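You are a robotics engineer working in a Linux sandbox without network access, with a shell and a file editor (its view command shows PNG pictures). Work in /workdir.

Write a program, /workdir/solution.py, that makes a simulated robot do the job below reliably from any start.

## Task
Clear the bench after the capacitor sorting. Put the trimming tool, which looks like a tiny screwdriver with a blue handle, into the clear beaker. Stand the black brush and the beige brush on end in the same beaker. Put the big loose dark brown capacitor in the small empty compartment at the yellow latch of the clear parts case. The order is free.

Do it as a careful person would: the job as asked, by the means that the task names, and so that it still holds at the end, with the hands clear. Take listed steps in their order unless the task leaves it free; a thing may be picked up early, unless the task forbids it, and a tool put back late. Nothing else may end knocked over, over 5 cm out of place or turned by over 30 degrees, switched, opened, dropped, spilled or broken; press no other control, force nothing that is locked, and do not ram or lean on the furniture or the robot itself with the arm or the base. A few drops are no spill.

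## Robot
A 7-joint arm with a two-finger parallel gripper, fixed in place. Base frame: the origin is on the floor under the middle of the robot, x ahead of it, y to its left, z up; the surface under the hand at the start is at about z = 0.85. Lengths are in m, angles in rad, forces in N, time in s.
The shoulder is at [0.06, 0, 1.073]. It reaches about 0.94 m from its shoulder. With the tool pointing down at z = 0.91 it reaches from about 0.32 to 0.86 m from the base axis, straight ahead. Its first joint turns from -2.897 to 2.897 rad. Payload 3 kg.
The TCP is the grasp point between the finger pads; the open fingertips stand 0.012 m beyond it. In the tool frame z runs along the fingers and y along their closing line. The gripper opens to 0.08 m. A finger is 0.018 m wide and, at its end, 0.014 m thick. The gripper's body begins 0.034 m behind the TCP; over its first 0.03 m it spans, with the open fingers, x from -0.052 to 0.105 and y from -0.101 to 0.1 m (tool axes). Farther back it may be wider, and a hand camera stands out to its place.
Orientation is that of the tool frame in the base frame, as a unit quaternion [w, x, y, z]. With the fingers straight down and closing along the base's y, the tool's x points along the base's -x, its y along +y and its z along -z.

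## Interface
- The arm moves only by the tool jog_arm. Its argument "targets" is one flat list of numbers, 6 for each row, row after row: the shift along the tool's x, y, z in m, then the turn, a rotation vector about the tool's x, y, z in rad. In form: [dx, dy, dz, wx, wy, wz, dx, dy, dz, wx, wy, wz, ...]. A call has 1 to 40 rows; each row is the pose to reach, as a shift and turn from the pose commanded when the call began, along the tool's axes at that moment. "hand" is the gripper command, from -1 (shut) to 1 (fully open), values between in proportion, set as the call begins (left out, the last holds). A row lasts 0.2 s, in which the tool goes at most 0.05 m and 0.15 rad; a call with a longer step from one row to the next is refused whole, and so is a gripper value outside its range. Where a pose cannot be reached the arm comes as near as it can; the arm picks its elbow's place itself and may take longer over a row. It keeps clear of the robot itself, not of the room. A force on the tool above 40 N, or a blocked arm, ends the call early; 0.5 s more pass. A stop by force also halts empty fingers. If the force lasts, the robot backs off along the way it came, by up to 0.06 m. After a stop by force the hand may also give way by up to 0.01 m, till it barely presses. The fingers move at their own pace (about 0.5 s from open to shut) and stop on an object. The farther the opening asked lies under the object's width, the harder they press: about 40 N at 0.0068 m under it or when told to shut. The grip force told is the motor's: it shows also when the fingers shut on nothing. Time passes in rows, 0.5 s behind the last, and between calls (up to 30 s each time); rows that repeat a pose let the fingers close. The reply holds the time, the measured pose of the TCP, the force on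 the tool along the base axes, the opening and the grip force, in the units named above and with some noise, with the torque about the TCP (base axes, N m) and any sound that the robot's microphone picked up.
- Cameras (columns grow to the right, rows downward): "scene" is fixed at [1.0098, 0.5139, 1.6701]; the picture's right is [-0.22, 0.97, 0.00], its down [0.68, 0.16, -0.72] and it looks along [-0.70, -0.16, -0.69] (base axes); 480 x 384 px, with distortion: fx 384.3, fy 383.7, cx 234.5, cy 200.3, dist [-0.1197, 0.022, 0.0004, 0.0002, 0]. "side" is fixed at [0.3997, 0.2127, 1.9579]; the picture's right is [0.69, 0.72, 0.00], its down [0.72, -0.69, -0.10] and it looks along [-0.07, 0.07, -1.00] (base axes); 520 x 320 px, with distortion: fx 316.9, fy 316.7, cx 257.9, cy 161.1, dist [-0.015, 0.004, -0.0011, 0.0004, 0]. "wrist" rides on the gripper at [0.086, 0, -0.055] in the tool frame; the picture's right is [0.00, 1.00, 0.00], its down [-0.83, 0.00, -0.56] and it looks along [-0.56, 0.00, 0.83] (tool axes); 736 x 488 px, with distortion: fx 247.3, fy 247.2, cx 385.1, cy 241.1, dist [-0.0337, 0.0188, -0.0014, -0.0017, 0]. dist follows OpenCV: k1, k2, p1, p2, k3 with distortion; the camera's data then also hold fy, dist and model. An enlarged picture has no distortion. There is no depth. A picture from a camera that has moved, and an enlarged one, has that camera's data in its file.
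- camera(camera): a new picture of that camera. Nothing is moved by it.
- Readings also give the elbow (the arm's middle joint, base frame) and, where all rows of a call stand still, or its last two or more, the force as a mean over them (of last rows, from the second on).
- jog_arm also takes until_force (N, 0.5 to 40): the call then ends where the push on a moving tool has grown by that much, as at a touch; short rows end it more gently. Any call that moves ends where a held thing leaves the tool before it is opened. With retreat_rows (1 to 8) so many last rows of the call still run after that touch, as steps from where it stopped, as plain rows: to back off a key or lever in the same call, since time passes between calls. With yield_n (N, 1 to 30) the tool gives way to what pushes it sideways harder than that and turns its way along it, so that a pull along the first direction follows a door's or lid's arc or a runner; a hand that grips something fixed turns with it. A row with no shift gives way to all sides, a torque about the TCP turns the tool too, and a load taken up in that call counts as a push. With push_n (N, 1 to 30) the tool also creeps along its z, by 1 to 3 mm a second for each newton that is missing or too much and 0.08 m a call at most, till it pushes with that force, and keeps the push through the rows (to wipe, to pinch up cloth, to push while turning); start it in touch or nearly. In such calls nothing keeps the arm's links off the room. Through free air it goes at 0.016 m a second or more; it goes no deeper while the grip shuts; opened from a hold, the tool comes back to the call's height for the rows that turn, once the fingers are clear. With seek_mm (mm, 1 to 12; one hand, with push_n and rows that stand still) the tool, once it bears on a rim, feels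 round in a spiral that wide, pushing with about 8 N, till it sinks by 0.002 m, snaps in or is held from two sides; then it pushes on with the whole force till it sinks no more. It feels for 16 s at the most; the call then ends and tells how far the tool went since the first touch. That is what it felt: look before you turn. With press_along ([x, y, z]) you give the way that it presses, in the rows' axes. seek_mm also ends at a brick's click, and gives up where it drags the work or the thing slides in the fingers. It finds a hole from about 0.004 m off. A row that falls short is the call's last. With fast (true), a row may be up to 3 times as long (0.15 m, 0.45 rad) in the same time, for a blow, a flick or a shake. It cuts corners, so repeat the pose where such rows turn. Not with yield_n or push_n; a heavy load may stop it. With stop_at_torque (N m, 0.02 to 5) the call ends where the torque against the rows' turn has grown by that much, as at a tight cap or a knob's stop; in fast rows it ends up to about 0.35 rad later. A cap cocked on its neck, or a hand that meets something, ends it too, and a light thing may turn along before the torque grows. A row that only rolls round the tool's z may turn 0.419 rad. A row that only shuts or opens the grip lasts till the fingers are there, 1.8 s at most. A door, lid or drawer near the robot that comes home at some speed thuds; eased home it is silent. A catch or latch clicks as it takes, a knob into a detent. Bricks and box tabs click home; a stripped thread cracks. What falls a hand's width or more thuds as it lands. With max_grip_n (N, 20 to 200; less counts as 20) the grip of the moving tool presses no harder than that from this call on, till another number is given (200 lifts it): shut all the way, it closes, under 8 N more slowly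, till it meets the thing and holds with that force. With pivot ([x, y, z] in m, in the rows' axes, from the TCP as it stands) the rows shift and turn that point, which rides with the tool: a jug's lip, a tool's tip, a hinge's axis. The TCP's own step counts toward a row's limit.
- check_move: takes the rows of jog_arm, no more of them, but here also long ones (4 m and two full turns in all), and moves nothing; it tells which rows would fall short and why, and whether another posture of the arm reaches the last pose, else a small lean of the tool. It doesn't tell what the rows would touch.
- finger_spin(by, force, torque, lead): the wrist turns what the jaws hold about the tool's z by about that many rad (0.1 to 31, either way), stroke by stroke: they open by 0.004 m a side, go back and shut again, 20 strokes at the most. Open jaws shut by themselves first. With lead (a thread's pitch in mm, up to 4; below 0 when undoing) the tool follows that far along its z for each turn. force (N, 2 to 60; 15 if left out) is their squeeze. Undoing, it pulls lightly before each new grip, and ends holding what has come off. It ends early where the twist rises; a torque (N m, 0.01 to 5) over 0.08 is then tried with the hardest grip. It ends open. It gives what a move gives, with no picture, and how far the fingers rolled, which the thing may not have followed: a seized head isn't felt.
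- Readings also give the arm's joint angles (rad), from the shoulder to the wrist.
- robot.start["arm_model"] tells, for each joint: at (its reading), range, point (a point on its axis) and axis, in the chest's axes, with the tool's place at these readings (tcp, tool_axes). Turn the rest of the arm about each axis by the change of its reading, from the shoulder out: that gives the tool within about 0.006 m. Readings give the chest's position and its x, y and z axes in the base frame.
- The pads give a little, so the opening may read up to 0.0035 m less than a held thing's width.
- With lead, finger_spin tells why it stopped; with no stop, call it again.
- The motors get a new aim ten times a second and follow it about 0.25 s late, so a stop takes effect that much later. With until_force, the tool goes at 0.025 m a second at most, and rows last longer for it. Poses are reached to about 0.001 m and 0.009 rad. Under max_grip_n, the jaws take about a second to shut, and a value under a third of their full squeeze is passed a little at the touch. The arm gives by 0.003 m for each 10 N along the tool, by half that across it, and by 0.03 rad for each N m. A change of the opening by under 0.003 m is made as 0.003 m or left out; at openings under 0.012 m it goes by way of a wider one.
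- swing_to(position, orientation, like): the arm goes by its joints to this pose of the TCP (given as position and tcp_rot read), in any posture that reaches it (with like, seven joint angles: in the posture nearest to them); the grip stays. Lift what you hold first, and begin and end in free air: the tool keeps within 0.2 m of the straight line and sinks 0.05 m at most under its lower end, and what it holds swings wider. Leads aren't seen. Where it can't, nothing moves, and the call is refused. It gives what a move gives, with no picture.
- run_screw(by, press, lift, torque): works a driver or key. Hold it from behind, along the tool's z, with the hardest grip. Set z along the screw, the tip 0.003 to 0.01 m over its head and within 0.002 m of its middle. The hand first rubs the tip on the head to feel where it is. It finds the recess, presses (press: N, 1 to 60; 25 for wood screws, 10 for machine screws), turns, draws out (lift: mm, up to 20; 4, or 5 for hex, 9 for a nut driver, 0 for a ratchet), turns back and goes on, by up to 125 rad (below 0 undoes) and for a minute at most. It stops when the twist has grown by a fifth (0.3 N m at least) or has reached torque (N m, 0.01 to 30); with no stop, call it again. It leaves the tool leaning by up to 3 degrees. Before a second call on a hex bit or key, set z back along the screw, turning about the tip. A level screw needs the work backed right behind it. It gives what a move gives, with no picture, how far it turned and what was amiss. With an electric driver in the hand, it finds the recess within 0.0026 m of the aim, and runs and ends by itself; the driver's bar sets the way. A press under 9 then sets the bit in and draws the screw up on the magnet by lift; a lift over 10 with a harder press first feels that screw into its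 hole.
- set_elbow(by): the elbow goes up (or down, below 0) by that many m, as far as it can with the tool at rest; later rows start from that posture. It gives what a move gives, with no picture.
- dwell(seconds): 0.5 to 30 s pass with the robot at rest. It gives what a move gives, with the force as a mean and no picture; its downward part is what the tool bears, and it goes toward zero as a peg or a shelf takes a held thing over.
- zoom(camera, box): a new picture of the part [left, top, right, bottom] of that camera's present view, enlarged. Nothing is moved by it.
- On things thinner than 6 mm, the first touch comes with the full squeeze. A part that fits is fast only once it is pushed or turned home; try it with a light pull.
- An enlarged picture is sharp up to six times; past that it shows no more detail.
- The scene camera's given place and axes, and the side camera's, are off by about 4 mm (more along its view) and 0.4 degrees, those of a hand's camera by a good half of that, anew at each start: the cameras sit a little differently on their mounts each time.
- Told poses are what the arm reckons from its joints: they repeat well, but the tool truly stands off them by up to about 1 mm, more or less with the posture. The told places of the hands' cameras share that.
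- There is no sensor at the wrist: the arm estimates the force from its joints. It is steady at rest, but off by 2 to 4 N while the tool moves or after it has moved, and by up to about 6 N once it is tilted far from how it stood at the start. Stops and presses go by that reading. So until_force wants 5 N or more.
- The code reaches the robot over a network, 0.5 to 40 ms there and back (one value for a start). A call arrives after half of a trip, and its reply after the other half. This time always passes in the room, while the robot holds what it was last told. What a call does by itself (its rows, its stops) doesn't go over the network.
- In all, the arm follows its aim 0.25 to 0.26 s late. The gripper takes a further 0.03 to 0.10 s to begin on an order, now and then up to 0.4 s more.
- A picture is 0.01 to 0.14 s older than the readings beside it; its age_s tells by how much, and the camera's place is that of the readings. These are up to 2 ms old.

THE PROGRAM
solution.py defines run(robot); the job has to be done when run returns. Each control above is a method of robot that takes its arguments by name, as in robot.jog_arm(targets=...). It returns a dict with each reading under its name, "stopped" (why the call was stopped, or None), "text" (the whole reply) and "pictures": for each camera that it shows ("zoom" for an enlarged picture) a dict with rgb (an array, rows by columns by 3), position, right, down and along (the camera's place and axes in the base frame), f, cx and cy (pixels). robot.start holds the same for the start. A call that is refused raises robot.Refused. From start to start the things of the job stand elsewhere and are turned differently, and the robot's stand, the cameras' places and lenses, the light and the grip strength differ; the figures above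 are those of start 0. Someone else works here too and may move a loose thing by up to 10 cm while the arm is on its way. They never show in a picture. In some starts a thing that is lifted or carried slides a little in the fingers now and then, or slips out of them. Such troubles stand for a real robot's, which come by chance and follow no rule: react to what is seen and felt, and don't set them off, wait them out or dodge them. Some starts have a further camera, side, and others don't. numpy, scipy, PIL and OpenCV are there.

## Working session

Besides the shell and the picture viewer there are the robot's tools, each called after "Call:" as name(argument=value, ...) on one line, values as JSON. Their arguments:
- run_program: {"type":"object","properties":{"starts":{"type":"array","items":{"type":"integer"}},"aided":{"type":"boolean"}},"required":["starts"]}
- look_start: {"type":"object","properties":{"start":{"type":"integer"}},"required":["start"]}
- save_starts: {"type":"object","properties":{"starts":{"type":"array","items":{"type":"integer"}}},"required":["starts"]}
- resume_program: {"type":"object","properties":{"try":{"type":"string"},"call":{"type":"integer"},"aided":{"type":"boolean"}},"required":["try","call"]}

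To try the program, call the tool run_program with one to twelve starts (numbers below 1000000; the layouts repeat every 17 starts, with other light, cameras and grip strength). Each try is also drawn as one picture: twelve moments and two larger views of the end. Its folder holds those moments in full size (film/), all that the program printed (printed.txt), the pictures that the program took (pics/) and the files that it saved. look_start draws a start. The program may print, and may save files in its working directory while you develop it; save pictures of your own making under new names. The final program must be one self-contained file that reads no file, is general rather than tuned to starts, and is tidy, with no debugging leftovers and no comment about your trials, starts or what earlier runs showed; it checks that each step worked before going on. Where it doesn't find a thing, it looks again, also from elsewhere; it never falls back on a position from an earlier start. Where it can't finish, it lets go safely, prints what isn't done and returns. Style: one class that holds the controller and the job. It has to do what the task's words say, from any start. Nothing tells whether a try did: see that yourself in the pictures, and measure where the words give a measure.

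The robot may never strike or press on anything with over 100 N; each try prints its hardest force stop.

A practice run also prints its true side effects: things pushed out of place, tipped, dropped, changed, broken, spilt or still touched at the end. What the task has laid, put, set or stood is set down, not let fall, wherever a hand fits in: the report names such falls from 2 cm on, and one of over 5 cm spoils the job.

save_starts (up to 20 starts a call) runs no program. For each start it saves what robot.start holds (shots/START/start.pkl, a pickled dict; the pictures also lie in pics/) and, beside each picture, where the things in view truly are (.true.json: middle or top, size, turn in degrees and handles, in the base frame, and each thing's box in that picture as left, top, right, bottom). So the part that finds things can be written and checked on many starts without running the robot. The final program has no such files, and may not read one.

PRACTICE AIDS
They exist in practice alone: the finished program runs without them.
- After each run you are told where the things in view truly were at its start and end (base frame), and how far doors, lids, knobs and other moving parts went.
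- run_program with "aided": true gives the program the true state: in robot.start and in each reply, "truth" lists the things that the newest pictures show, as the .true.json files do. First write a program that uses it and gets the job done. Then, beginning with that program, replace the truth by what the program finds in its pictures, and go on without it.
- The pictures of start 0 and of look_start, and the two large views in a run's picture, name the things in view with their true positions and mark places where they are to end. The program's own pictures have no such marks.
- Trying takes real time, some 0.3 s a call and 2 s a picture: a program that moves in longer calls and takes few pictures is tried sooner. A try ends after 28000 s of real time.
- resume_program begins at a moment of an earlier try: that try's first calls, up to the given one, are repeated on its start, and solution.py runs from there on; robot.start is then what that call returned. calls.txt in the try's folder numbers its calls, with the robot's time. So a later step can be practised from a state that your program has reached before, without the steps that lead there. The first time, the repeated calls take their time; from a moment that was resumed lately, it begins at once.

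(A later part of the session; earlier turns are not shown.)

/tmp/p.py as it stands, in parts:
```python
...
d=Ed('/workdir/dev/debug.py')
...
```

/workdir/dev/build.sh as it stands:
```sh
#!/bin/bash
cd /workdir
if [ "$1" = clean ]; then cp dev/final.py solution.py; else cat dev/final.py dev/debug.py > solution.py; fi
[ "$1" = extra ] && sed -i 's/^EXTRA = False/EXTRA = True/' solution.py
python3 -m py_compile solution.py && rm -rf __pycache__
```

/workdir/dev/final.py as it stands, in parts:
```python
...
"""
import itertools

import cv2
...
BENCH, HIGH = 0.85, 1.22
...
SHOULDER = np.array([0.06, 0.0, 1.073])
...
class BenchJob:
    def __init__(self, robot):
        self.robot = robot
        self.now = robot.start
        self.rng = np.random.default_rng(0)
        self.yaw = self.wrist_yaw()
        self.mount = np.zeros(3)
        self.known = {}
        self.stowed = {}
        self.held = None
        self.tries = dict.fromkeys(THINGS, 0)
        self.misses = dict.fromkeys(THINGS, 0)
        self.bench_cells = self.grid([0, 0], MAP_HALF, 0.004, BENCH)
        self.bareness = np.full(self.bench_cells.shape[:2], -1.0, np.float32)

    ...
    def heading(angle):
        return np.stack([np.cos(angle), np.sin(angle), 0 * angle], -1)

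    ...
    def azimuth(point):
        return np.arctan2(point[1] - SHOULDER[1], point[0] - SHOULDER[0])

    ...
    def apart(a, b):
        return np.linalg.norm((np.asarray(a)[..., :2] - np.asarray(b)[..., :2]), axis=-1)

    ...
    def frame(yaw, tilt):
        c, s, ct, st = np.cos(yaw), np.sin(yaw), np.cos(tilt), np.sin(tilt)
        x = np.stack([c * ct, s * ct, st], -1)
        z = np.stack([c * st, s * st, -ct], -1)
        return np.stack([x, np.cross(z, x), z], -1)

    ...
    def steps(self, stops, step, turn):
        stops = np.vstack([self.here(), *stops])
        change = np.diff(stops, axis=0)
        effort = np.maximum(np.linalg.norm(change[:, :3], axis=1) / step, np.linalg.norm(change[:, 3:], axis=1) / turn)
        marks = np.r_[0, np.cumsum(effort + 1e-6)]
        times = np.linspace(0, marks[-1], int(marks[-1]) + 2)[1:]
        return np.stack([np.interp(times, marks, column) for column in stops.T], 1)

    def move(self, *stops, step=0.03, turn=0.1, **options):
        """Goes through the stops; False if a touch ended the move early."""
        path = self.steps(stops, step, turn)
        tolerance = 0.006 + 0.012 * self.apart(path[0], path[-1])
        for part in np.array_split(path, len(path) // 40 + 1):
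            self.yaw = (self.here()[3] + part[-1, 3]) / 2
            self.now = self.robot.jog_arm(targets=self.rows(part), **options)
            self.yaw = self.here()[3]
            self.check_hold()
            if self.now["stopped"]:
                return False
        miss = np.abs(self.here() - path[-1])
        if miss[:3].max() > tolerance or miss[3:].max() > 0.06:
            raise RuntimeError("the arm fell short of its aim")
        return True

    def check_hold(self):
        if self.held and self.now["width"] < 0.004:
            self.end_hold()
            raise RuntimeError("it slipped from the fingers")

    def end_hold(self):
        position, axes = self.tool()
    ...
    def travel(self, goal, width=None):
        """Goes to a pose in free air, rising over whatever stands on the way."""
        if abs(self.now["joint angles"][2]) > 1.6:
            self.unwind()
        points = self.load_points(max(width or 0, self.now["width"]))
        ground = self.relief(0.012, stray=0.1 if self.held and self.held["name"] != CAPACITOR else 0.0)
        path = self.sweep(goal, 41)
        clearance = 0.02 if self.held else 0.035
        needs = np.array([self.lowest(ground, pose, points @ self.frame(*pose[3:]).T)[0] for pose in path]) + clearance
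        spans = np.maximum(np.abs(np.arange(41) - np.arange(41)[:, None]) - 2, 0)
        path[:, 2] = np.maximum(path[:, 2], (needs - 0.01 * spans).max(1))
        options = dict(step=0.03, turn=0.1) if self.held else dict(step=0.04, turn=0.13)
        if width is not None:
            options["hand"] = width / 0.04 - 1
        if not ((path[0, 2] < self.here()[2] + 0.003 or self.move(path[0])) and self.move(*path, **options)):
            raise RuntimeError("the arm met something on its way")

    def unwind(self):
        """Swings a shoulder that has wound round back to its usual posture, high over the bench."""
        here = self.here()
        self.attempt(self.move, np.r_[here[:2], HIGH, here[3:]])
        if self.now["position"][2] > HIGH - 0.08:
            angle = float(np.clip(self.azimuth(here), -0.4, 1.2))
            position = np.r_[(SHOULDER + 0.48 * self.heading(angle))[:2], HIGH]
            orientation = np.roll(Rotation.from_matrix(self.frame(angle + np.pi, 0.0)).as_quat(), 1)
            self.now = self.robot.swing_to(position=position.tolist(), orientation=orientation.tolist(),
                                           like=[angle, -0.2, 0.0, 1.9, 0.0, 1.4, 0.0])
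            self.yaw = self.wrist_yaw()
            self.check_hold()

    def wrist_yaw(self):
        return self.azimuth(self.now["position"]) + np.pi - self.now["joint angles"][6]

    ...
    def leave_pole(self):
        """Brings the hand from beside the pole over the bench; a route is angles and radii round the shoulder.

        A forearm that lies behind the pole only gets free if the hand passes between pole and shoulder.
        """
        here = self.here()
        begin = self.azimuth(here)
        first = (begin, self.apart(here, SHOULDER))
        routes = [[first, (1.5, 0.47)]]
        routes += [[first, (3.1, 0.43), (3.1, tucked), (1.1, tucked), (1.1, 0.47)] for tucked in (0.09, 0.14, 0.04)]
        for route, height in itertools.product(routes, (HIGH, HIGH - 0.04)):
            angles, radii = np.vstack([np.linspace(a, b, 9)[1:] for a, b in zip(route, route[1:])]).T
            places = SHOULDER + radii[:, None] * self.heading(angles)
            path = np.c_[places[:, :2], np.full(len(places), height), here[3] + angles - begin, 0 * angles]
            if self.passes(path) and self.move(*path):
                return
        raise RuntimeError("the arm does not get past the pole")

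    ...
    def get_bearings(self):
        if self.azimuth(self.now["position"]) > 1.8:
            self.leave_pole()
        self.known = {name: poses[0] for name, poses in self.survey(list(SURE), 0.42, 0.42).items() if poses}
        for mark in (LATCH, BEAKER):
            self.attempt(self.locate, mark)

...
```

```bash
cd /workdir; python3 - <<'E'
s=open('dev/final.py').read()
def rep(a,b):
    global s
    assert s.count(a)==1,(s.count(a),a); s=s.replace(a,b)
rep('import itertools\n','import contextlib\nimport itertools\n')
rep('''        self.mount = np.zeros(3)
''','''        self.cramped = False
        self.mount = np.zeros(3)
''')
rep('''    def move(self, *stops, step=0.03, turn=0.1, **options):
        """Goes through the stops; False if a touch ended the move early."""
        path = self.steps(stops, step, turn)
        tolerance = 0.006 + 0.012 * self.apart(path[0], path[-1])
        for part''','''    def follow(self, path, **options):
        for part''')
rep('''                return False
        miss = np.abs(self.here() - path[-1])
        if miss[:3].max() > tolerance or miss[3:].max() > 0.06:
            raise''','''                return False
        return True

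    def move(self, *stops, step=0.03, turn=0.1, **options):
        """Goes through the stops; False if a touch ended the move early."""
        path = self.steps(stops, step, turn)
        if not self.follow(path, **options):
            return False
        miss = np.abs(self.here() - path[-1])
        if miss[:3].max() > 0.006 + 0.012 * self.apart(path[0], path[-1]) or miss[3:].max() > 0.06:
            self.cramped = True
            raise''')
rep('''        if abs(self.now["joint angles"][2]) > 1.6:
''','''        if self.cramped or abs(self.now["joint angles"][0] - self.azimuth(self.now["position"])) > 1.5:
''')
a=s.index('    def unwind(self):'); b=s.index('    def wrist_yaw(self):')
s=s[:a]+'''    def unwind(self):
        """Swings a cramped or wound-up arm back to its usual posture, if it gets high enough over the bench."""
        here = self.here()
        angle = float(np.clip(self.azimuth(here), -0.4, 1.2))
        position = np.r_[(SHOULDER + 0.48 * self.heading(angle))[:2], HIGH]
        orientation = np.roll(Rotation.from_matrix(self.frame(angle + np.pi, 0.0)).as_quat(), 1)
        self.follow(self.steps([np.r_[here[:2], HIGH, here[3:]]], 0.03, 0.1))
        if self.now["position"][2] > HIGH - 0.08:
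            with contextlib.suppress(self.robot.Refused):
                self.now = self.robot.swing_to(position=position.tolist(), orientation=orientation.tolist(),
                                               like=[angle, -0.2, 0.0, 1.9, 0.0, 1.4, 0.0])
                self.yaw, self.cramped = self.wrist_yaw(), False
                self.check_hold()

'''+s[b:]
rep('''        routes += [[first, (3.1, 0.43), (3.1, tucked), (1.1, tucked), (1.1, 0.47)] for tucked in (0.09, 0.14, 0.04)]
''','''        routes += [[first, (begin + 0.15, wide), (3.1, wide), (3.1, tucked), (1.1, tucked), (1.1, 0.47)]
                   for wide in (0.46, 0.54) for tucked in (0.09, 0.14, 0.04)]
''')
rep('(HIGH, HIGH - 0.04)','(HIGH, HIGH - 0.05)')
rep('if self.azimuth(self.now["position"]) > 1.8:','if self.azimuth(self.now["position"]) > 1.7:')
open('dev/final.py','w').write(s)
E
dev/build.sh; awk 'length>120' dev/final.py; grep -h "LEFT POLE" runs/030_*/log.txt
```

```text
  5    13 LEFT POLE [0.272, 0.42, 1.223, 2.195, -0.001] [0.58, -0.32, 0.45, 1.98, 0.14, 1.45, 1.93] [0.0179, 0.0151, 1.3959]
  2     2 LEFT POLE [0.094, 0.469, 1.22, 2.822, -0.001] [0.66, -0.39, 0.7, 1.99, 0.25, 1.47, 1.61] [-0.02, 0.0051, 1.3901]
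  2     3 LEFT POLE [0.094, 0.468, 1.22, 2.696, 0.006] [1.41, -0.29, 0.08, 2.0, 0.03, 1.43, 1.92] [0.0519, -0.01, 1.3992]
  5    13 LEFT POLE [0.274, 0.419, 1.222, 2.143, 0.003] [0.39, -0.36, 0.59, 1.99, 0.2, 1.45, 1.93] [0.0001, 0.0249, 1.393]
  5    13 LEFT POLE [0.273, 0.42, 1.22, 2.187, 0.001] [0.45, -0.34, 0.55, 1.99, 0.18, 1.44, 1.9] [0.006, 0.0221, 1.394]
  5    14 LEFT POLE [0.272, 0.419, 1.222, 2.113, 0.002] [0.38, -0.36, 0.61, 1.99, 0.2, 1.45, 1.96] [-0.0008, 0.0261, 1.3929]
```

Call:
run_program(starts=[501,615,445,693,650,604], aided=true)

```text
start 501: the program ran to its end; ended at 251 s after 153 calls; force stops 0; side effects: none; picture: runs/048_start501/film.png
truly, at the start (base frame, m): trimming tool middle [0.063, 0.502, 0.854], turned 131.0 degrees; lab beaker middle [0.43, 0.387, 0.897], turned 130.0 degrees; board brush middle [0.233, 0.41, 0.855], turned 7.0 degrees; flux brush middle [0.419, 0.208, 0.855], turned -95.0 degrees; 4700 microfarad radial capacitor middle [0.075, 0.592, 0.859], turned -119.0 degrees
truly, at the end (base frame, m): trimming tool middle [0.429, 0.408, 0.895], turned -93.0 degrees; lab beaker middle [0.43, 0.387, 0.897], turned 130.0 degrees; board brush middle [0.421, 0.4, 0.918], turned 106.0 degrees; flux brush middle [0.427, 0.389, 0.919], turned 149.0 degrees; 4700 microfarad radial capacitor middle [0.444, 0.713, 0.861], turned -59.0 degrees; empty latch compartment top [0.445, 0.713, 0.852], turned -60.0 degrees; case latch middle [0.404, 0.689, 0.907], slid to 0.0 (shut 0.012, open 0.0); film capacitor middle [0.353, 0.682, 0.861], turned 168.0 degrees; film capacitor middle [0.384, 0.662, 0.861], turned -135.0 degrees; film capacitor middle [0.363, 0.654, 0.861], turned -64.0 degrees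; film capacitor middle [0.367, 0.691, 0.854], turned -47.0 degrees; film capacitor middle [0.387, 0.67, 0.854], turned -149.0 degrees; film capacitor middle [0.348, 0.67, 0.854], turned 77.0 degrees; film capacitor middle [0.377, 0.705, 0.854], turned 131.0 degrees; film capacitor middle [0.384, 0.633, 0.861], turned -165.0 degrees; film capacitor middle [0.401, 0.684, 0.855], turned 121.0 degrees
truly, parts that move: alcohol pump dish slides from 0 (shut) to 7 (open) mm: -0 at the start, -0 to -0 on the way, -0 at the end; case latch slides from 12 (shut) to 0 (open) mm: 0 at the start, 0 to 0 on the way, 0 at the end; fan switch slides from 0 (shut) to 14 (open) mm: 0 at the start, 0 to 0 on the way, 0 at the end
Putting away the trimming tool.
Putting away the black brush.
Putting away the beige brush.
Putting away the capacitor.
The bench is cleared.

start 615: the program ran to its end; ended at 207 s after 117 calls; force stops 0; side effects: none; picture: runs/048_start615/film.png
truly, at the start (base frame, m): trimming tool middle [-0.03, 0.576, 0.854], turned 166.0 degrees; lab beaker middle [0.24, 0.274, 0.897], turned 118.0 degrees; board brush middle [0.097, 0.442, 0.855], turned -180.0 degrees; flux brush middle [0.32, 0.352, 0.855], turned -25.0 degrees; 4700 microfarad radial capacitor middle [0.073, 0.664, 0.859], turned -64.0 degrees; empty latch compartment top [0.374, 0.713, 0.852], turned -60.0 degrees
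truly, at the end (base frame, m): trimming tool middle [0.222, 0.278, 0.894], turned -10.0 degrees; lab beaker middle [0.24, 0.274, 0.897], turned 118.0 degrees; board brush middle [0.233, 0.287, 0.916], turned 160.0 degrees; flux brush middle [0.235, 0.274, 0.916], turned 137.0 degrees; 4700 microfarad radial capacitor middle [0.375, 0.71, 0.861], turned -58.0 degrees; empty latch compartment top [0.374, 0.713, 0.852], turned -60.0 degrees; case latch middle [0.334, 0.689, 0.907], slid to -0.0 (shut 0.012, open 0.0); 22 microfarad axial capacitor middle [0.315, 0.763, 0.874], turned -42.0 degrees; 47 microfarad 25 volt radial capacitor middle [0.329, 0.74, 0.864], turned -47.0 degrees; film capacitor middle [0.283, 0.681, 0.861], turned 168.0 degrees; 470 microfarad 25 volt radial capacitor middle [0.317, 0.759, 0.866], turned -131.0 degrees; bead capacitor middle [0.342, 0.745, 0.864], turned -12.0 degrees; film capacitor middle [0.313, 0.662, 0.861], turned -135.0 degrees; film capacitor middle [0.307, 0.705, 0.854], turned 131.0 degrees; 22 microfarad radial capacitor middle [0.349, 0.762, 0.869], turned 12.0 degrees; film capacitor middle [0.331, 0.684, 0.855], turned 121.0 degrees
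truly, parts that move: fan switch slides from 0 (shut) to 14 (open) mm: 0 at the start, 0 to 0 on the way, 0 at the end; alcohol pump dish slides from 0 (shut) to 7 (open) mm: -0 at the start, -0 to -0 on the way, -0 at the end; case latch slides from 12 (shut) to 0 (open) mm: 0 at the start, 0 to 0 on the way, -0 at the end
Putting away the trimming tool.
Putting away the black brush.
Putting away the beige brush.
Putting away the capacitor.
The bench is cleared.

start 445: the program ran to its end; ended at 207 s after 117 calls; force stops 0; side effects: none; picture: runs/048_start445/film.png
truly, at the start (base frame, m): trimming tool middle [-0.03, 0.576, 0.854], turned 166.0 degrees; lab beaker middle [0.24, 0.274, 0.897], turned 118.0 degrees; board brush middle [0.097, 0.442, 0.855], turned -180.0 degrees; flux brush middle [0.32, 0.352, 0.855], turned -25.0 degrees; 4700 microfarad radial capacitor middle [0.073, 0.664, 0.859], turned -64.0 degrees; empty latch compartment top [0.374, 0.713, 0.852], turned -60.0 degrees
truly, at the end (base frame, m): trimming tool middle [0.233, 0.272, 0.884], turned 134.0 degrees; lab beaker middle [0.24, 0.274, 0.897], turned 118.0 degrees; board brush middle [0.231, 0.273, 0.914], turned -139.0 degrees; flux brush middle [0.244, 0.278, 0.918], turned 165.0 degrees; 4700 microfarad radial capacitor middle [0.375, 0.713, 0.861], turned -59.0 degrees; empty latch compartment top [0.374, 0.713, 0.852], turned -60.0 degrees; case latch middle [0.334, 0.689, 0.907], slid to 0.0 (shut 0.012, open 0.0); 22 microfarad axial capacitor middle [0.315, 0.763, 0.874], turned -42.0 degrees; 47 microfarad 25 volt radial capacitor middle [0.329, 0.74, 0.864], turned -47.0 degrees; 470 microfarad 25 volt radial capacitor middle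 [0.317, 0.759, 0.866], turned -131.0 degrees; film capacitor middle [0.283, 0.681, 0.861], turned 168.0 degrees; bead capacitor middle [0.342, 0.745, 0.864], turned -12.0 degrees; film capacitor middle [0.313, 0.662, 0.861], turned -135.0 degrees; film capacitor middle [0.307, 0.705, 0.854], turned 131.0 degrees; 22 microfarad radial capacitor middle [0.349, 0.762, 0.869], turned 12.0 degrees; film capacitor middle [0.331, 0.684, 0.855], turned 121.0 degrees
truly, parts that move: fan switch slides from 0 (shut) to 14 (open) mm: 0 at the start, 0 to 0 on the way, 0 at the end; alcohol pump dish slides from 0 (shut) to 7 (open) mm: -0 at the start, -0 to -0 on the way, -0 at the end; case latch slides from 12 (shut) to 0 (open) mm: 0 at the start, 0 to 0 on the way, 0 at the end
Putting away the trimming tool.
Putting away the black brush.
Putting away the beige brush.
Putting away the capacitor.
The bench is cleared.

start 693: the program ran to its end; ended at 255 s after 151 calls; force stops 0; side effects: none; picture: runs/048_start693/film.png
truly, at the start (base frame, m): trimming tool middle [0.054, 0.538, 0.854], turned -161.0 degrees; lab beaker middle [0.244, 0.302, 0.897], turned 103.0 degrees; board brush middle [0.149, 0.548, 0.855], turned -138.0 degrees; flux brush middle [0.572, 0.176, 0.855], turned 175.0 degrees; 4700 microfarad radial capacitor middle [0.105, 0.626, 0.859], turned 57.0 degrees; empty latch compartment top [0.409, 0.677, 0.852], turned -60.0 degrees
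truly, at the end (base frame, m): trimming tool middle [0.246, 0.304, 0.884], turned 17.0 degrees; lab beaker middle [0.244, 0.302, 0.897], turned 103.0 degrees; board brush middle [0.23, 0.322, 0.92], turned 133.0 degrees; flux brush middle [0.251, 0.299, 0.92], turned 145.0 degrees; 4700 microfarad radial capacitor middle [0.403, 0.679, 0.861], turned 118.0 degrees; empty latch compartment top [0.409, 0.677, 0.852], turned -60.0 degrees; case latch middle [0.369, 0.654, 0.907], slid to 0.0 (shut 0.012, open 0.0); 22 microfarad axial capacitor middle [0.35, 0.727, 0.874], turned -42.0 degrees; 47 microfarad 25 volt radial capacitor middle [0.364, 0.704, 0.864], turned -47.0 degrees; 470 microfarad 25 volt radial capacitor middle [0.353, 0.723, 0.866], turned -131.0 degrees; bead capacitor middle [0.377, 0.71, 0.864], turned -12.0 degrees; film capacitor middle [0.318, 0.646, 0.861], turned 168.0 degrees; 22 microfarad radial capacitor middle [0.384, 0.727, 0.869], turned 12.0 degrees; film capacitor middle [0.342, 0.67, 0.854], turned 131.0 degrees; film capacitor middle [0.349, 0.627, 0.861], turned -135.0 degrees; 470 microfarad 25 volt radial capacitor middle [0.37, 0.705, 0.857], turned 121.0 degrees
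truly, parts that move: alcohol pump dish slides from 0 (shut) to 7 (open) mm: -0 at the start, -0 to -0 on the way, -0 at the end; fan switch slides from 0 (shut) to 14 (open) mm: 0 at the start, 0 to 0 on the way, 0 at the end; case latch slides from 12 (shut) to 0 (open) mm: 0 at the start, 0 to 0 on the way, 0 at the end
Putting away the trimming tool.
Putting away the black brush.
Trouble: it slipped from the fingers.
Putting away the black brush.
Trouble: the fingers did not close on it.
Putting away the black brush.
Putting away the beige brush.
Putting away the capacitor.
The bench is cleared.

start 650: the program ran to its end; ended at 215 s after 130 calls; force stops 0; side effects: none; picture: runs/048_start650/film.png
truly, at the start (base frame, m): trimming tool middle [0.162, 0.525, 0.854], turned 20.0 degrees; lab beaker middle [0.418, 0.221, 0.897], turned -115.0 degrees; board brush middle [0.231, 0.4, 0.855], turned -147.0 degrees; flux brush middle [0.489, 0.302, 0.855], turned 113.0 degrees; 4700 microfarad radial capacitor middle [0.07, 0.551, 0.859], turned 102.0 degrees; empty latch compartment top [0.445, 0.713, 0.852], turned -60.0 degrees
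truly, at the end (base frame, m): trimming tool middle [0.414, 0.236, 0.894], turned -76.0 degrees; lab beaker middle [0.418, 0.221, 0.897], turned -115.0 degrees; board brush middle [0.414, 0.225, 0.915], turned 105.0 degrees; flux brush middle [0.425, 0.22, 0.919], turned 164.0 degrees; 4700 microfarad radial capacitor middle [0.439, 0.72, 0.861], turned 119.0 degrees; empty latch compartment top [0.445, 0.713, 0.852], turned -60.0 degrees; case latch middle [0.404, 0.689, 0.907], slid to 0.0 (shut 0.012, open 0.0); film capacitor middle [0.353, 0.682, 0.861], turned 168.0 degrees; film capacitor middle [0.384, 0.662, 0.861], turned -135.0 degrees; film capacitor middle [0.363, 0.654, 0.861], turned -64.0 degrees; film capacitor middle [0.367, 0.691, 0.854], turned -47.0 degrees; film capacitor middle [0.387, 0.67, 0.854], turned -149.0 degrees; film capacitor middle [0.348, 0.67, 0.854], turned 77.0 degrees; film capacitor middle [0.384, 0.633, 0.861], turned -165.0 degrees; film capacitor middle [0.377, 0.705, 0.854], turned 131.0 degrees; film capacitor middle [0.401, 0.684, 0.855], turned 121.0 degrees
truly, parts that move: alcohol pump dish slides from 0 (shut) to 7 (open) mm: -0 at the start, -0 to -0 on the way, -0 at the end; case latch slides from 12 (shut) to 0 (open) mm: 0 at the start, 0 to 0 on the way, 0 at the end
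Putting away the trimming tool.
Putting away the black brush.
Trouble: it is no longer under the hand.
Putting away the black brush.
Putting away the beige brush.
Putting away the capacitor.
The bench is cleared.

start 604: the program ran to its end; ended at 222 s after 150 calls; force stops 0; side effects: none; picture: runs/048_start604/film.png
truly, at the start (base frame, m): trimming tool middle [0.38, 0.147, 0.854], turned -107.0 degrees; lab beaker middle [0.461, -0.042, 0.897], turned 30.0 degrees; board brush middle [0.47, 0.135, 0.855], turned 92.0 degrees; flux brush middle [0.583, -0.147, 0.855], turned -92.0 degrees; 4700 microfarad radial capacitor middle [0.397, 0.411, 0.859], turned -64.0 degrees; empty latch compartment top [0.819, 0.239, 0.852], turned -105.0 degrees
truly, at the end (base frame, m): trimming tool middle [0.457, -0.025, 0.894], turned -74.0 degrees; lab beaker middle [0.461, -0.042, 0.897], turned 30.0 degrees; board brush middle [0.475, -0.033, 0.917], turned 59.0 degrees; flux brush middle [0.464, -0.038, 0.916], turned 46.0 degrees; 4700 microfarad radial capacitor middle [0.819, 0.237, 0.861], turned -105.0 degrees; empty latch compartment top [0.819, 0.239, 0.852], turned -105.0 degrees; case latch middle [0.774, 0.251, 0.907], slid to 0.0 (shut 0.012, open 0.0); film capacitor middle [0.732, 0.282, 0.861], turned 123.0 degrees; film capacitor middle [0.74, 0.246, 0.861], turned -180.0 degrees; 22 microfarad axial capacitor middle [0.812, 0.316, 0.874], turned -87.0 degrees; 47 microfarad 25 volt radial capacitor middle [0.805, 0.29, 0.864], turned -92.0 degrees; film capacitor middle [0.72, 0.256, 0.861], turned -109.0 degrees; film capacitor middle [0.766, 0.282, 0.854], turned 86.0 degrees; film capacitor middle [0.748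, 0.279, 0.854], turned -93.0 degrees; film capacitor middle [0.768, 0.249, 0.855], turned 76.0 degrees; film capacitor middle [0.748, 0.25, 0.854], turned 166.0 degrees
truly, parts that move: alcohol pump dish slides from 0 (shut) to 7 (open) mm: -0 at the start, -0 to -0 on the way, -0 at the end; fan switch slides from 0 (shut) to 14 (open) mm: 0 at the start, 0 to 0 on the way, 0 at the end; case latch slides from 12 (shut) to 0 (open) mm: 0 at the start, 0 to 0 on the way, 0 at the end
Putting away the trimming tool.
Putting away the black brush.
Putting away the beige brush.
Trouble: it slipped from the fingers.
Putting away the beige brush.
Putting away the capacitor.
The bench is cleared.
```

```bash
cd /workdir; cp dev/final.py dev/v8.py; grep -A1 -E "UNWIND|LEFT POLE" runs/048_*/log.txt | grep -E "UNWIND|unwound|LEFT" | cut -c6-200; grep -c SHORT runs/04[18]_*/q.txt | tr '\n' ' '; echo; for f in runs/041_start507 runs/048_start693; do grep -B8 -A1 "did not close" $f/log.txt | cut -c1-200; echo; done
```

```text
048_start445/log.txt:  5    13 LEFT POLE [0.272, 0.421, 1.223, 2.118, 0.001] [0.34, -0.36, 0.64, 1.98, 0.22, 1.46, 1.94] [-0.0038, 0.0291, 1.3919]
048_start501/log.txt:  5    14 LEFT POLE [0.272, 0.42, 1.222, 2.29, -0.001] [0.65, -0.31, 0.38, 1.99, 0.12, 1.44, 1.85] [0.023, 0.0109, 1.397]
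048_start615/log.txt:  5    14 LEFT POLE [0.273, 0.42, 1.219, 2.179, 0.001] [0.47, -0.33, 0.53, 1.99, 0.17, 1.45, 1.92] [0.0089, 0.021, 1.3952]
048_start650/log.txt:  2     2 LEFT POLE [0.093, 0.468, 1.22, 2.891, 0.001] [0.48, -0.47, 0.82, 1.99, 0.34, 1.48, 1.46] [-0.0491, 0.0107, 1.3811]
048_start650/log.txt: 47    79 UNWIND [0.205, 0.381, 1.0, 6.871, 0.694] [-0.9, 0.8, 2.2, 2.8, -1.6, 1.0, -1.3] held False
048_start650/log.txt- 49    88  unwound [0.234, 0.448, 1.22, 4.34, 0.001] [1.1, -0.3, 0.1, 2.0, 0.0, 1.4, -0.0]
048_start693/log.txt:  2     2 LEFT POLE [0.094, 0.469, 1.22, 2.655, -0.002] [1.35, -0.29, 0.13, 2.0, 0.04, 1.43, 1.96] [0.047, -0.0079, 1.3991]
runs/041_start500/q.txt:0 runs/041_start501/q.txt:8 runs/041_start502/q.txt:0 runs/041_start503/q.txt:0 runs/041_start504/q.txt:0 runs/041_start505/q.txt:0 runs/041_start506/q.txt:0 runs/041_start507/q.txt:0 runs/041_start508/q.txt:0 runs/041_start509/q.txt:0 runs/041_start510/q.txt:0 runs/041_start511/q.txt:0 runs/048_start445/q.txt:0 runs/048_start501/q.txt:0 runs/048_start604/q.txt:0 runs/048_start615/q.txt:0 runs/048_start650/q.txt:0 runs/048_start693/q.txt:0 
 40    62  standing trimming tool 0.56 err [-1.0, 7.0, 2.0] lean 6 true tilt 83
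 40    62  absent black brush -0.04
 40    62  absent beige brush -0.21
 42    66  spot black brush 0.93 err [-0.7, 0.7] moved 0
 43    66 GRASP black brush (True,) ([0.226, 0.464, 0.866, 6.119, 0.7], 0.0445, 0.03, 0.05)
 45    70  confirm black brush 0.74 err [-0.5, 0.8]
 48    76  sink [0.226, 0.464, 0.866, 6.126, 0.7] short 0.7 q [0.3, 0.6, 1.1, 2.3, -1.4, 1.3, -0.6] F [-0.8, 1.5, 2.5]
 49    77  grip 0.0 26.2 [-0.7, 1.6, 2.4]
 49    77 TROUBLE put_away RuntimeError('the fingers did not close on it') [0.226, 0.464, 0.867, 6.129, 0.703] [0.3, 0.6, 1.1, 2.3, -1.4, 1.3, -0.6]
 50    78  grip 0.008 0.1 [-0.8, 1.6, 2.4]

 59   102  standing trimming tool 0.54 err [-2.0, -2.0, 5.0] lean 33 true tilt 81
 59   102  absent black brush -0.1
 59   102  absent beige brush -0.25
 61   106  spot black brush 0.94 err [-0.4, -0.1] moved 2
 62   106 GRASP black brush (True,) ([0.124, 0.523, 0.866, 7.039, 0.7], 0.0445, 0.03, 0.25)
 64   112  confirm black brush 0.9 err [0.3, -1.3]
 67   117  sink [0.125, 0.522, 0.866, 7.043, 0.7] short -0.1 q [0.9, 0.3, 0.6, 2.4, -1.8, 0.6, -0.9] F [0.5, 2.2, 0.1]
 68   118  grip 0.0 17.9 [0.6, 2.1, 0.2]
 68   118 TROUBLE put_away RuntimeError('the fingers did not close on it') [0.126, 0.522, 0.866, 7.042, 0.699] [0.9, 0.3, 0.6, 2.4, -1.8, 0.6, -0.9]
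 69   120  grip 0.008 0.0 [0.6, 2.1, 0.2]
```

```bash
cd /workdir; for f in runs/041_start507 runs/048_start693; do grep -A14 "did not close" $f/log.txt | grep -E "spot black|GRASP"| cut -c1-200; grep -B22 "did not close" $f/log.txt | grep -E "slipped|GRASP" | cut -c1-200;  echo; done; grep -h -B6 "slipped" runs/04[18]_*/log.txt | grep -E "STOP|GRASP|grip" | cut -c1-230
```

```text
 61   100  spot black brush 0.8 err [0.6, 0.1] moved 82
 63   102  spot black brush 0.9 err [0.4, -0.2] moved 0
 64   102 GRASP black brush (True,) ([0.205, 0.545, 0.866, 6.081, 0.7], 0.0445, 0.03, 0.04)
 17    26 GRASP trimming tool (True,) ([0.113, 0.529, 0.866, 6.295, 0.56], -0.013, 0.033, 0.33)
 43    66 GRASP black brush (True,) ([0.226, 0.464, 0.866, 6.119, 0.7], 0.0445, 0.03, 0.05)

 78   135  spot black brush 0.9 err [-1.0, -1.5] moved 76
 80   137  spot black brush 0.92 err [-1.1, -0.2] moved 1
 81   137 GRASP black brush (True,) ([0.049, 0.514, 0.866, 7.045, 0.7], 0.0445, 0.03, 0.08)
 44    76 GRASP black brush (True,) ([0.126, 0.526, 0.866, 7.017, 0.7], 0.0445, 0.03, 0.2)
 51    90 TROUBLE put_away RuntimeError('it slipped from the fingers') [0.126, 0.524, 0.896, 7.026, 0.699] [1.1, 0.2, 0.4, 2.4, -1.6, 0.5, -1.0]
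 62   106 GRASP black brush (True,) ([0.124, 0.523, 0.866, 7.039, 0.7], 0.0445, 0.03, 0.25)

106   165 GRASP beige brush (True,) ([0.54, 0.095, 0.866, 4.543, 0.42], 0.0445, 0.03, 0.58)
112   176  grip 0.009 29.2 [-1.2, 0.7, 2.3]
126   195 GRASP beige brush (True,) ([0.542, 0.111, 0.866, 4.488, 0.42], 0.0445, 0.03, 0.58)
132   205  grip 0.009 28.8 [0.4, 1.5, 1.3]
136   209    STOP jog_arm stopped in row 6: the held thing left the tool; the commanded pose is now the measured one [0.5528, 0.0122, 1.0398] [-1.0, -1.0, 1.1] 0.0
 50    72 GRASP black brush (True,) ([0.469, 0.168, 0.866, 4.76, 0.7], 0.0445, 0.03, 0.02)
 56    81  grip 0.009 42.9 [0.1, 1.4, 3.6]
 60    85    STOP jog_arm stopped in row 5: the held thing left the tool; the commanded pose is now the measured one [0.4762, 0.1367, 1.0044] [0.5, -0.4, 1.9] 0.0
 42    74 GRASP black brush (True,) ([0.124, 0.526, 0.866, 7.012, 0.7], 0.0445, 0.03, 0.18)
 48    85  grip 0.009 28.0 [-0.8, 1.5, -1.2]
 51    87    STOP jog_arm stopped in row 2: the held thing left the tool; the commanded pose is now the measured one [0.1258, 0.5252, 0.952] [0.0, 1.2, -3.7] 0.0
 71   126 GRASP beige brush (True,) ([0.187, 0.318, 0.866, 5.914, 0.7], 0.0445, 0.03, 0.14)
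 77   136  grip 0.009 31.6 [0.1, 2.6, -1.0]
 81   139    STOP jog_arm stopped in row 21: the held thing left the tool; the commanded pose is now the measured one [0.3932, 0.2754, 1.0799] [-1.2, 0.4, -3.0] 0.0
 60    96 GRASP black brush (True,) ([0.205, 0.497, 0.866, 5.641, 0.7], 0.0445, 0.03, 0.02)
 66   107  grip 0.013 35.7 [-0.2, -2.1, 1.1]
 70   110    STOP jog_arm stopped in row 4: the held thing left the tool; the commanded pose is now the measured one [0.2622, 0.4562, 0.9802] [-0.2, -1.5, 0.3] 0.0
 81   125 GRASP black brush (True,) ([0.235, 0.476, 0.866, 5.582, 0.7], 0.0445, 0.03, 0.02)
 87   134  grip 0.013 36.0 [0.4, -0.1, 1.5]
 91   138    STOP jog_arm stopped in row 1: the held thing left the tool; the commanded pose is now the measured one [0.2386, 0.4732, 0.9396] [-0.6, -0.5, 0.6] 0.0
 82   115 GRASP beige brush (False,) ([0.584, -0.135, 0.863, 4.681, 0.0], 0.0, 0.03, 0.05)
 88   124  grip 0.009 43.7 [-1.5, -0.9, 0.7]
 95   138    STOP jog_arm stopped in row 10: the held thing left the tool; the commanded pose is now the measured one [0.4992, -0.2683, 0.9362] [-1.4, -0.5, 1.5] 0.0
 44    76 GRASP black brush (True,) ([0.126, 0.526, 0.866, 7.017, 0.7], 0.0445, 0.03, 0.2)
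 50    88  grip 0.009 24.1 [2.2, 0.5, 0.5]
 51    88    STOP jog_arm stopped in row 4: the held thing left the tool; the commanded pose is now the measured one [0.126, 0.5242, 0.8958] [0.6, 0.7, -0.7] 0.0
```

```bash
cd /workdir; python3 - <<'E'
import glob,collections
C=collections.Counter(); n=0; L=collections.defaultdict(list)
for f in sorted(glob.glob('runs/*/printed.txt')):
    if int(f[5:8])<9: continue
    cur=None; t=open(f).read()
    if 'Putting away' not in t: continue
    n+=1
    for l in t.split('\n'):
        if l.startswith('Putting away the '): cur=l[17:-1]
        if l.startswith('Trouble'): C[cur,l[9:50]]+=1
        if 'slipped' in l: L[int(f.split('start')[1].split('/')[0])%17].append(cur[:5])
print(n)
for k,v in sorted(C.items(),key=lambda x:-x[1]): print(v,k)
print({k:collections.Counter(v) for k,v in sorted(L.items())})
E
```

```text
107
25 ('beige brush', 'it slipped from the fingers.')
24 ('capacitor', 'the arm fell short of its aim.')
21 ('black brush', 'it slipped from the fingers.')
11 ('black brush', 'it is no longer under the hand.')
8 ('trimming tool', 'it slipped from the fingers.')
8 ('capacitor', 'it slipped from the fingers.')
8 ('beige brush', 'the hand finds no way in.')
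7 ('black brush', 'the fingers did not close on it.')
7 ('beige brush', 'the arm fell short of its aim.')
6 ('beige brush', 'the fingers did not close on it.')
6 ('capacitor', 'the capacitor is nowhere to be seen.')
5 ('black brush', 'it cannot be taken the right way.')
5 ('black brush', 'the arm fell short of its aim.')
4 ('beige brush', 'it is no longer under the hand.')
4 ('trimming tool', 'there is no room for the fingers.')
4 ('trimming tool', 'the arm fell short of its aim.')
3 ('black brush', 'the black brush is nowhere to be seen.')
2 ('beige brush', 'the hand met something on its way down.')
2 (None, 'the arm fell short of its aim.')
2 (None, 'the arm does not get past the pole.')
1 ('black brush', 'it sits askew in the fingers.')
1 ('trimming tool', 'it cannot be taken the right way.')
1 ('beige brush', 'something is in the way on the bench.')
1 ('trimming tool', 'something is in the way on the bench.')
1 ('capacitor', 'the hand finds no way in.')
1 ('black brush', 'the hand met something on its way down.')
1 ('trimming tool', 'the trimming tool is nowhere to be seen.')
{0: Counter({'black': 2, 'beige': 1}), 1: Counter({'black': 2}), 3: Counter({'black': 2, 'trimm': 1, 'beige': 1, 'capac': 1}), 4: Counter({'beige': 2, 'trimm': 1, 'black': 1, 'capac': 1}), 5: Counter({'black': 4, 'beige': 3, 'trimm': 1, 'capac': 1}), 6: Counter({'beige': 4, 'trimm': 1, 'black': 1, 'capac': 1}), 7: Counter({'beige': 4, 'trimm': 1, 'black': 1, 'capac': 1}), 8: Counter({'beige': 2, 'trimm': 1, 'black': 1, 'capac': 1}), 9: Counter({'black': 2, 'beige': 2, 'trimm': 1, 'capac': 1}), 10: Counter({'trimm': 1, 'black': 1, 'beige': 1, 'capac': 1}), 13: Counter({'black': 3, 'beige': 1}), 16: Counter({'beige': 4, 'black': 1})}
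```

```bash
cd /workdir; python3 - <<'E'
import glob,collections,re
C=collections.defaultdict(lambda:[0,0]); S=collections.defaultdict(list)
for f in sorted(glob.glob('runs/*/log.txt')):
    r=int(f[5:8])
    if r<11 or r in (24,25,26,27,28,29): continue
    cur=None; w=None
    for l in open(f):
        m=re.search(r'GRASP (\w+ ?\w*) \((True|False)',l)
        if m: cur=m.group(1).strip()+' '+m.group(2); w=None
        m=re.search(r' grip ([\d.]+) ([\d.]+)',l)
        if m and cur and w is None:
            w=float(m.group(1)); C[cur,w][0]+=1; t0=float(l.split()[1]); S[f].append(cur[:5])
        if 'TROUBLE' in l and 'slipped' in l and cur: C[cur,w][1]+=1; S[f][-1]+='!%d'%(float(l.split()[1])-t0)
        if 'SLID' in l: S[f][-1]+='~'
for k in sorted(C): print(k,C[k])
for f,v in S.items():
    if any('!' in x or '~' in x for x in v): print(f[5:-8],*v)
print(len(S))
E
```

```text
('beige brush False', 0.0) [2, 0]
('beige brush False', 0.009) [37, 7]
('beige brush True', 0.0) [1, 0]
('beige brush True', 0.009) [90, 17]
('beige brush True', 0.01) [1, 0]
('beige brush True', 0.038) [2, 0]
('black brush False', 0.009) [16, 2]
('black brush False', 0.038) [1, 0]
('black brush True', 0.0) [5, 0]
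('black brush True', 0.009) [71, 13]
('black brush True', 0.01) [1, 0]
('black brush True', 0.012) [2, 0]
('black brush True', 0.013) [7, 3]
('black brush True', 0.038) [3, 0]
('capacitor False', 0.017) [1, 0]
('capacitor True', 0.016) [5, 1]
('capacitor True', 0.017) [71, 7]
('trimming tool False', 0.012) [16, 2]
('trimming tool True', 0.012) [71, 6]
011_start50 trimm~ black~ beige!1 beige!5 beige beige!3 capac beige
011_start51 trimm black!6 black beige beige!5 beige beige~ capac
011_start54 trimm black beige beige~ capac
011_start56 trimm trimm black!2 black!4 black beige~ capac black
011_start57 trimm black black beige beige!4 beige!6 capac beige!5 beige
011_start58 trimm trimm black~ beige beige capac
013_start62 trimm black beige~ capac
013_start64 trimm black!2 black~ beige!1 beige capac
014_start71 trimm!7 trimm black!6 black beige!9 beige beige capac!7 capac
014_start72 trimm!7 trimm black!7 black~ beige!7 beige!2 beige capac!6 capac
014_start73 trimm!10 trimm black black!7 black beige!1 beige!3 beige!7 beige capac!7
014_start74 trimm!6 trimm black!8 black beige beige!7 beige capac!7 capac capac
014_start75 trimm!7 trimm black black!7 black beige!1 beige!8 beige beige~ capac!6
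014_start76 trimm!6 trimm trimm black!8 black black beige!8 beige beige capac!6
014_start77 trimm!8 trimm trimm trimm black!7 black beige!12 beige beige capac!7 capac
014_start78 trimm!7 trimm black!7 black beige!7 beige capac!6 capac
016_start79 trimm~ black beige capac
016_start80 trimm~ black black beige capac
018_start102 trimm black~ beige~ capac
030_start394 trimm black!4 black~ beige~ capac
041_start500 trimm trimm black beige beige!3 beige!5 beige beige~ capac
041_start502 trimm black!5 black~ beige beige capac
041_start503 trimm~ black beige capac
041_start506 trimm black!4 black~ beige capac
041_start509 trimm black~ beige!8 beige~ capac
041_start511 trimm black black!4 black!4 black beige beige~ capac
048_start604 trimm black~~ beige!16 beige capac
048_start693 trimm black!2 black black beige capac
70
```

```bash
cd /workdir; dev/build.sh clean; wc -l solution.py
```

```text
1044 solution.py
```

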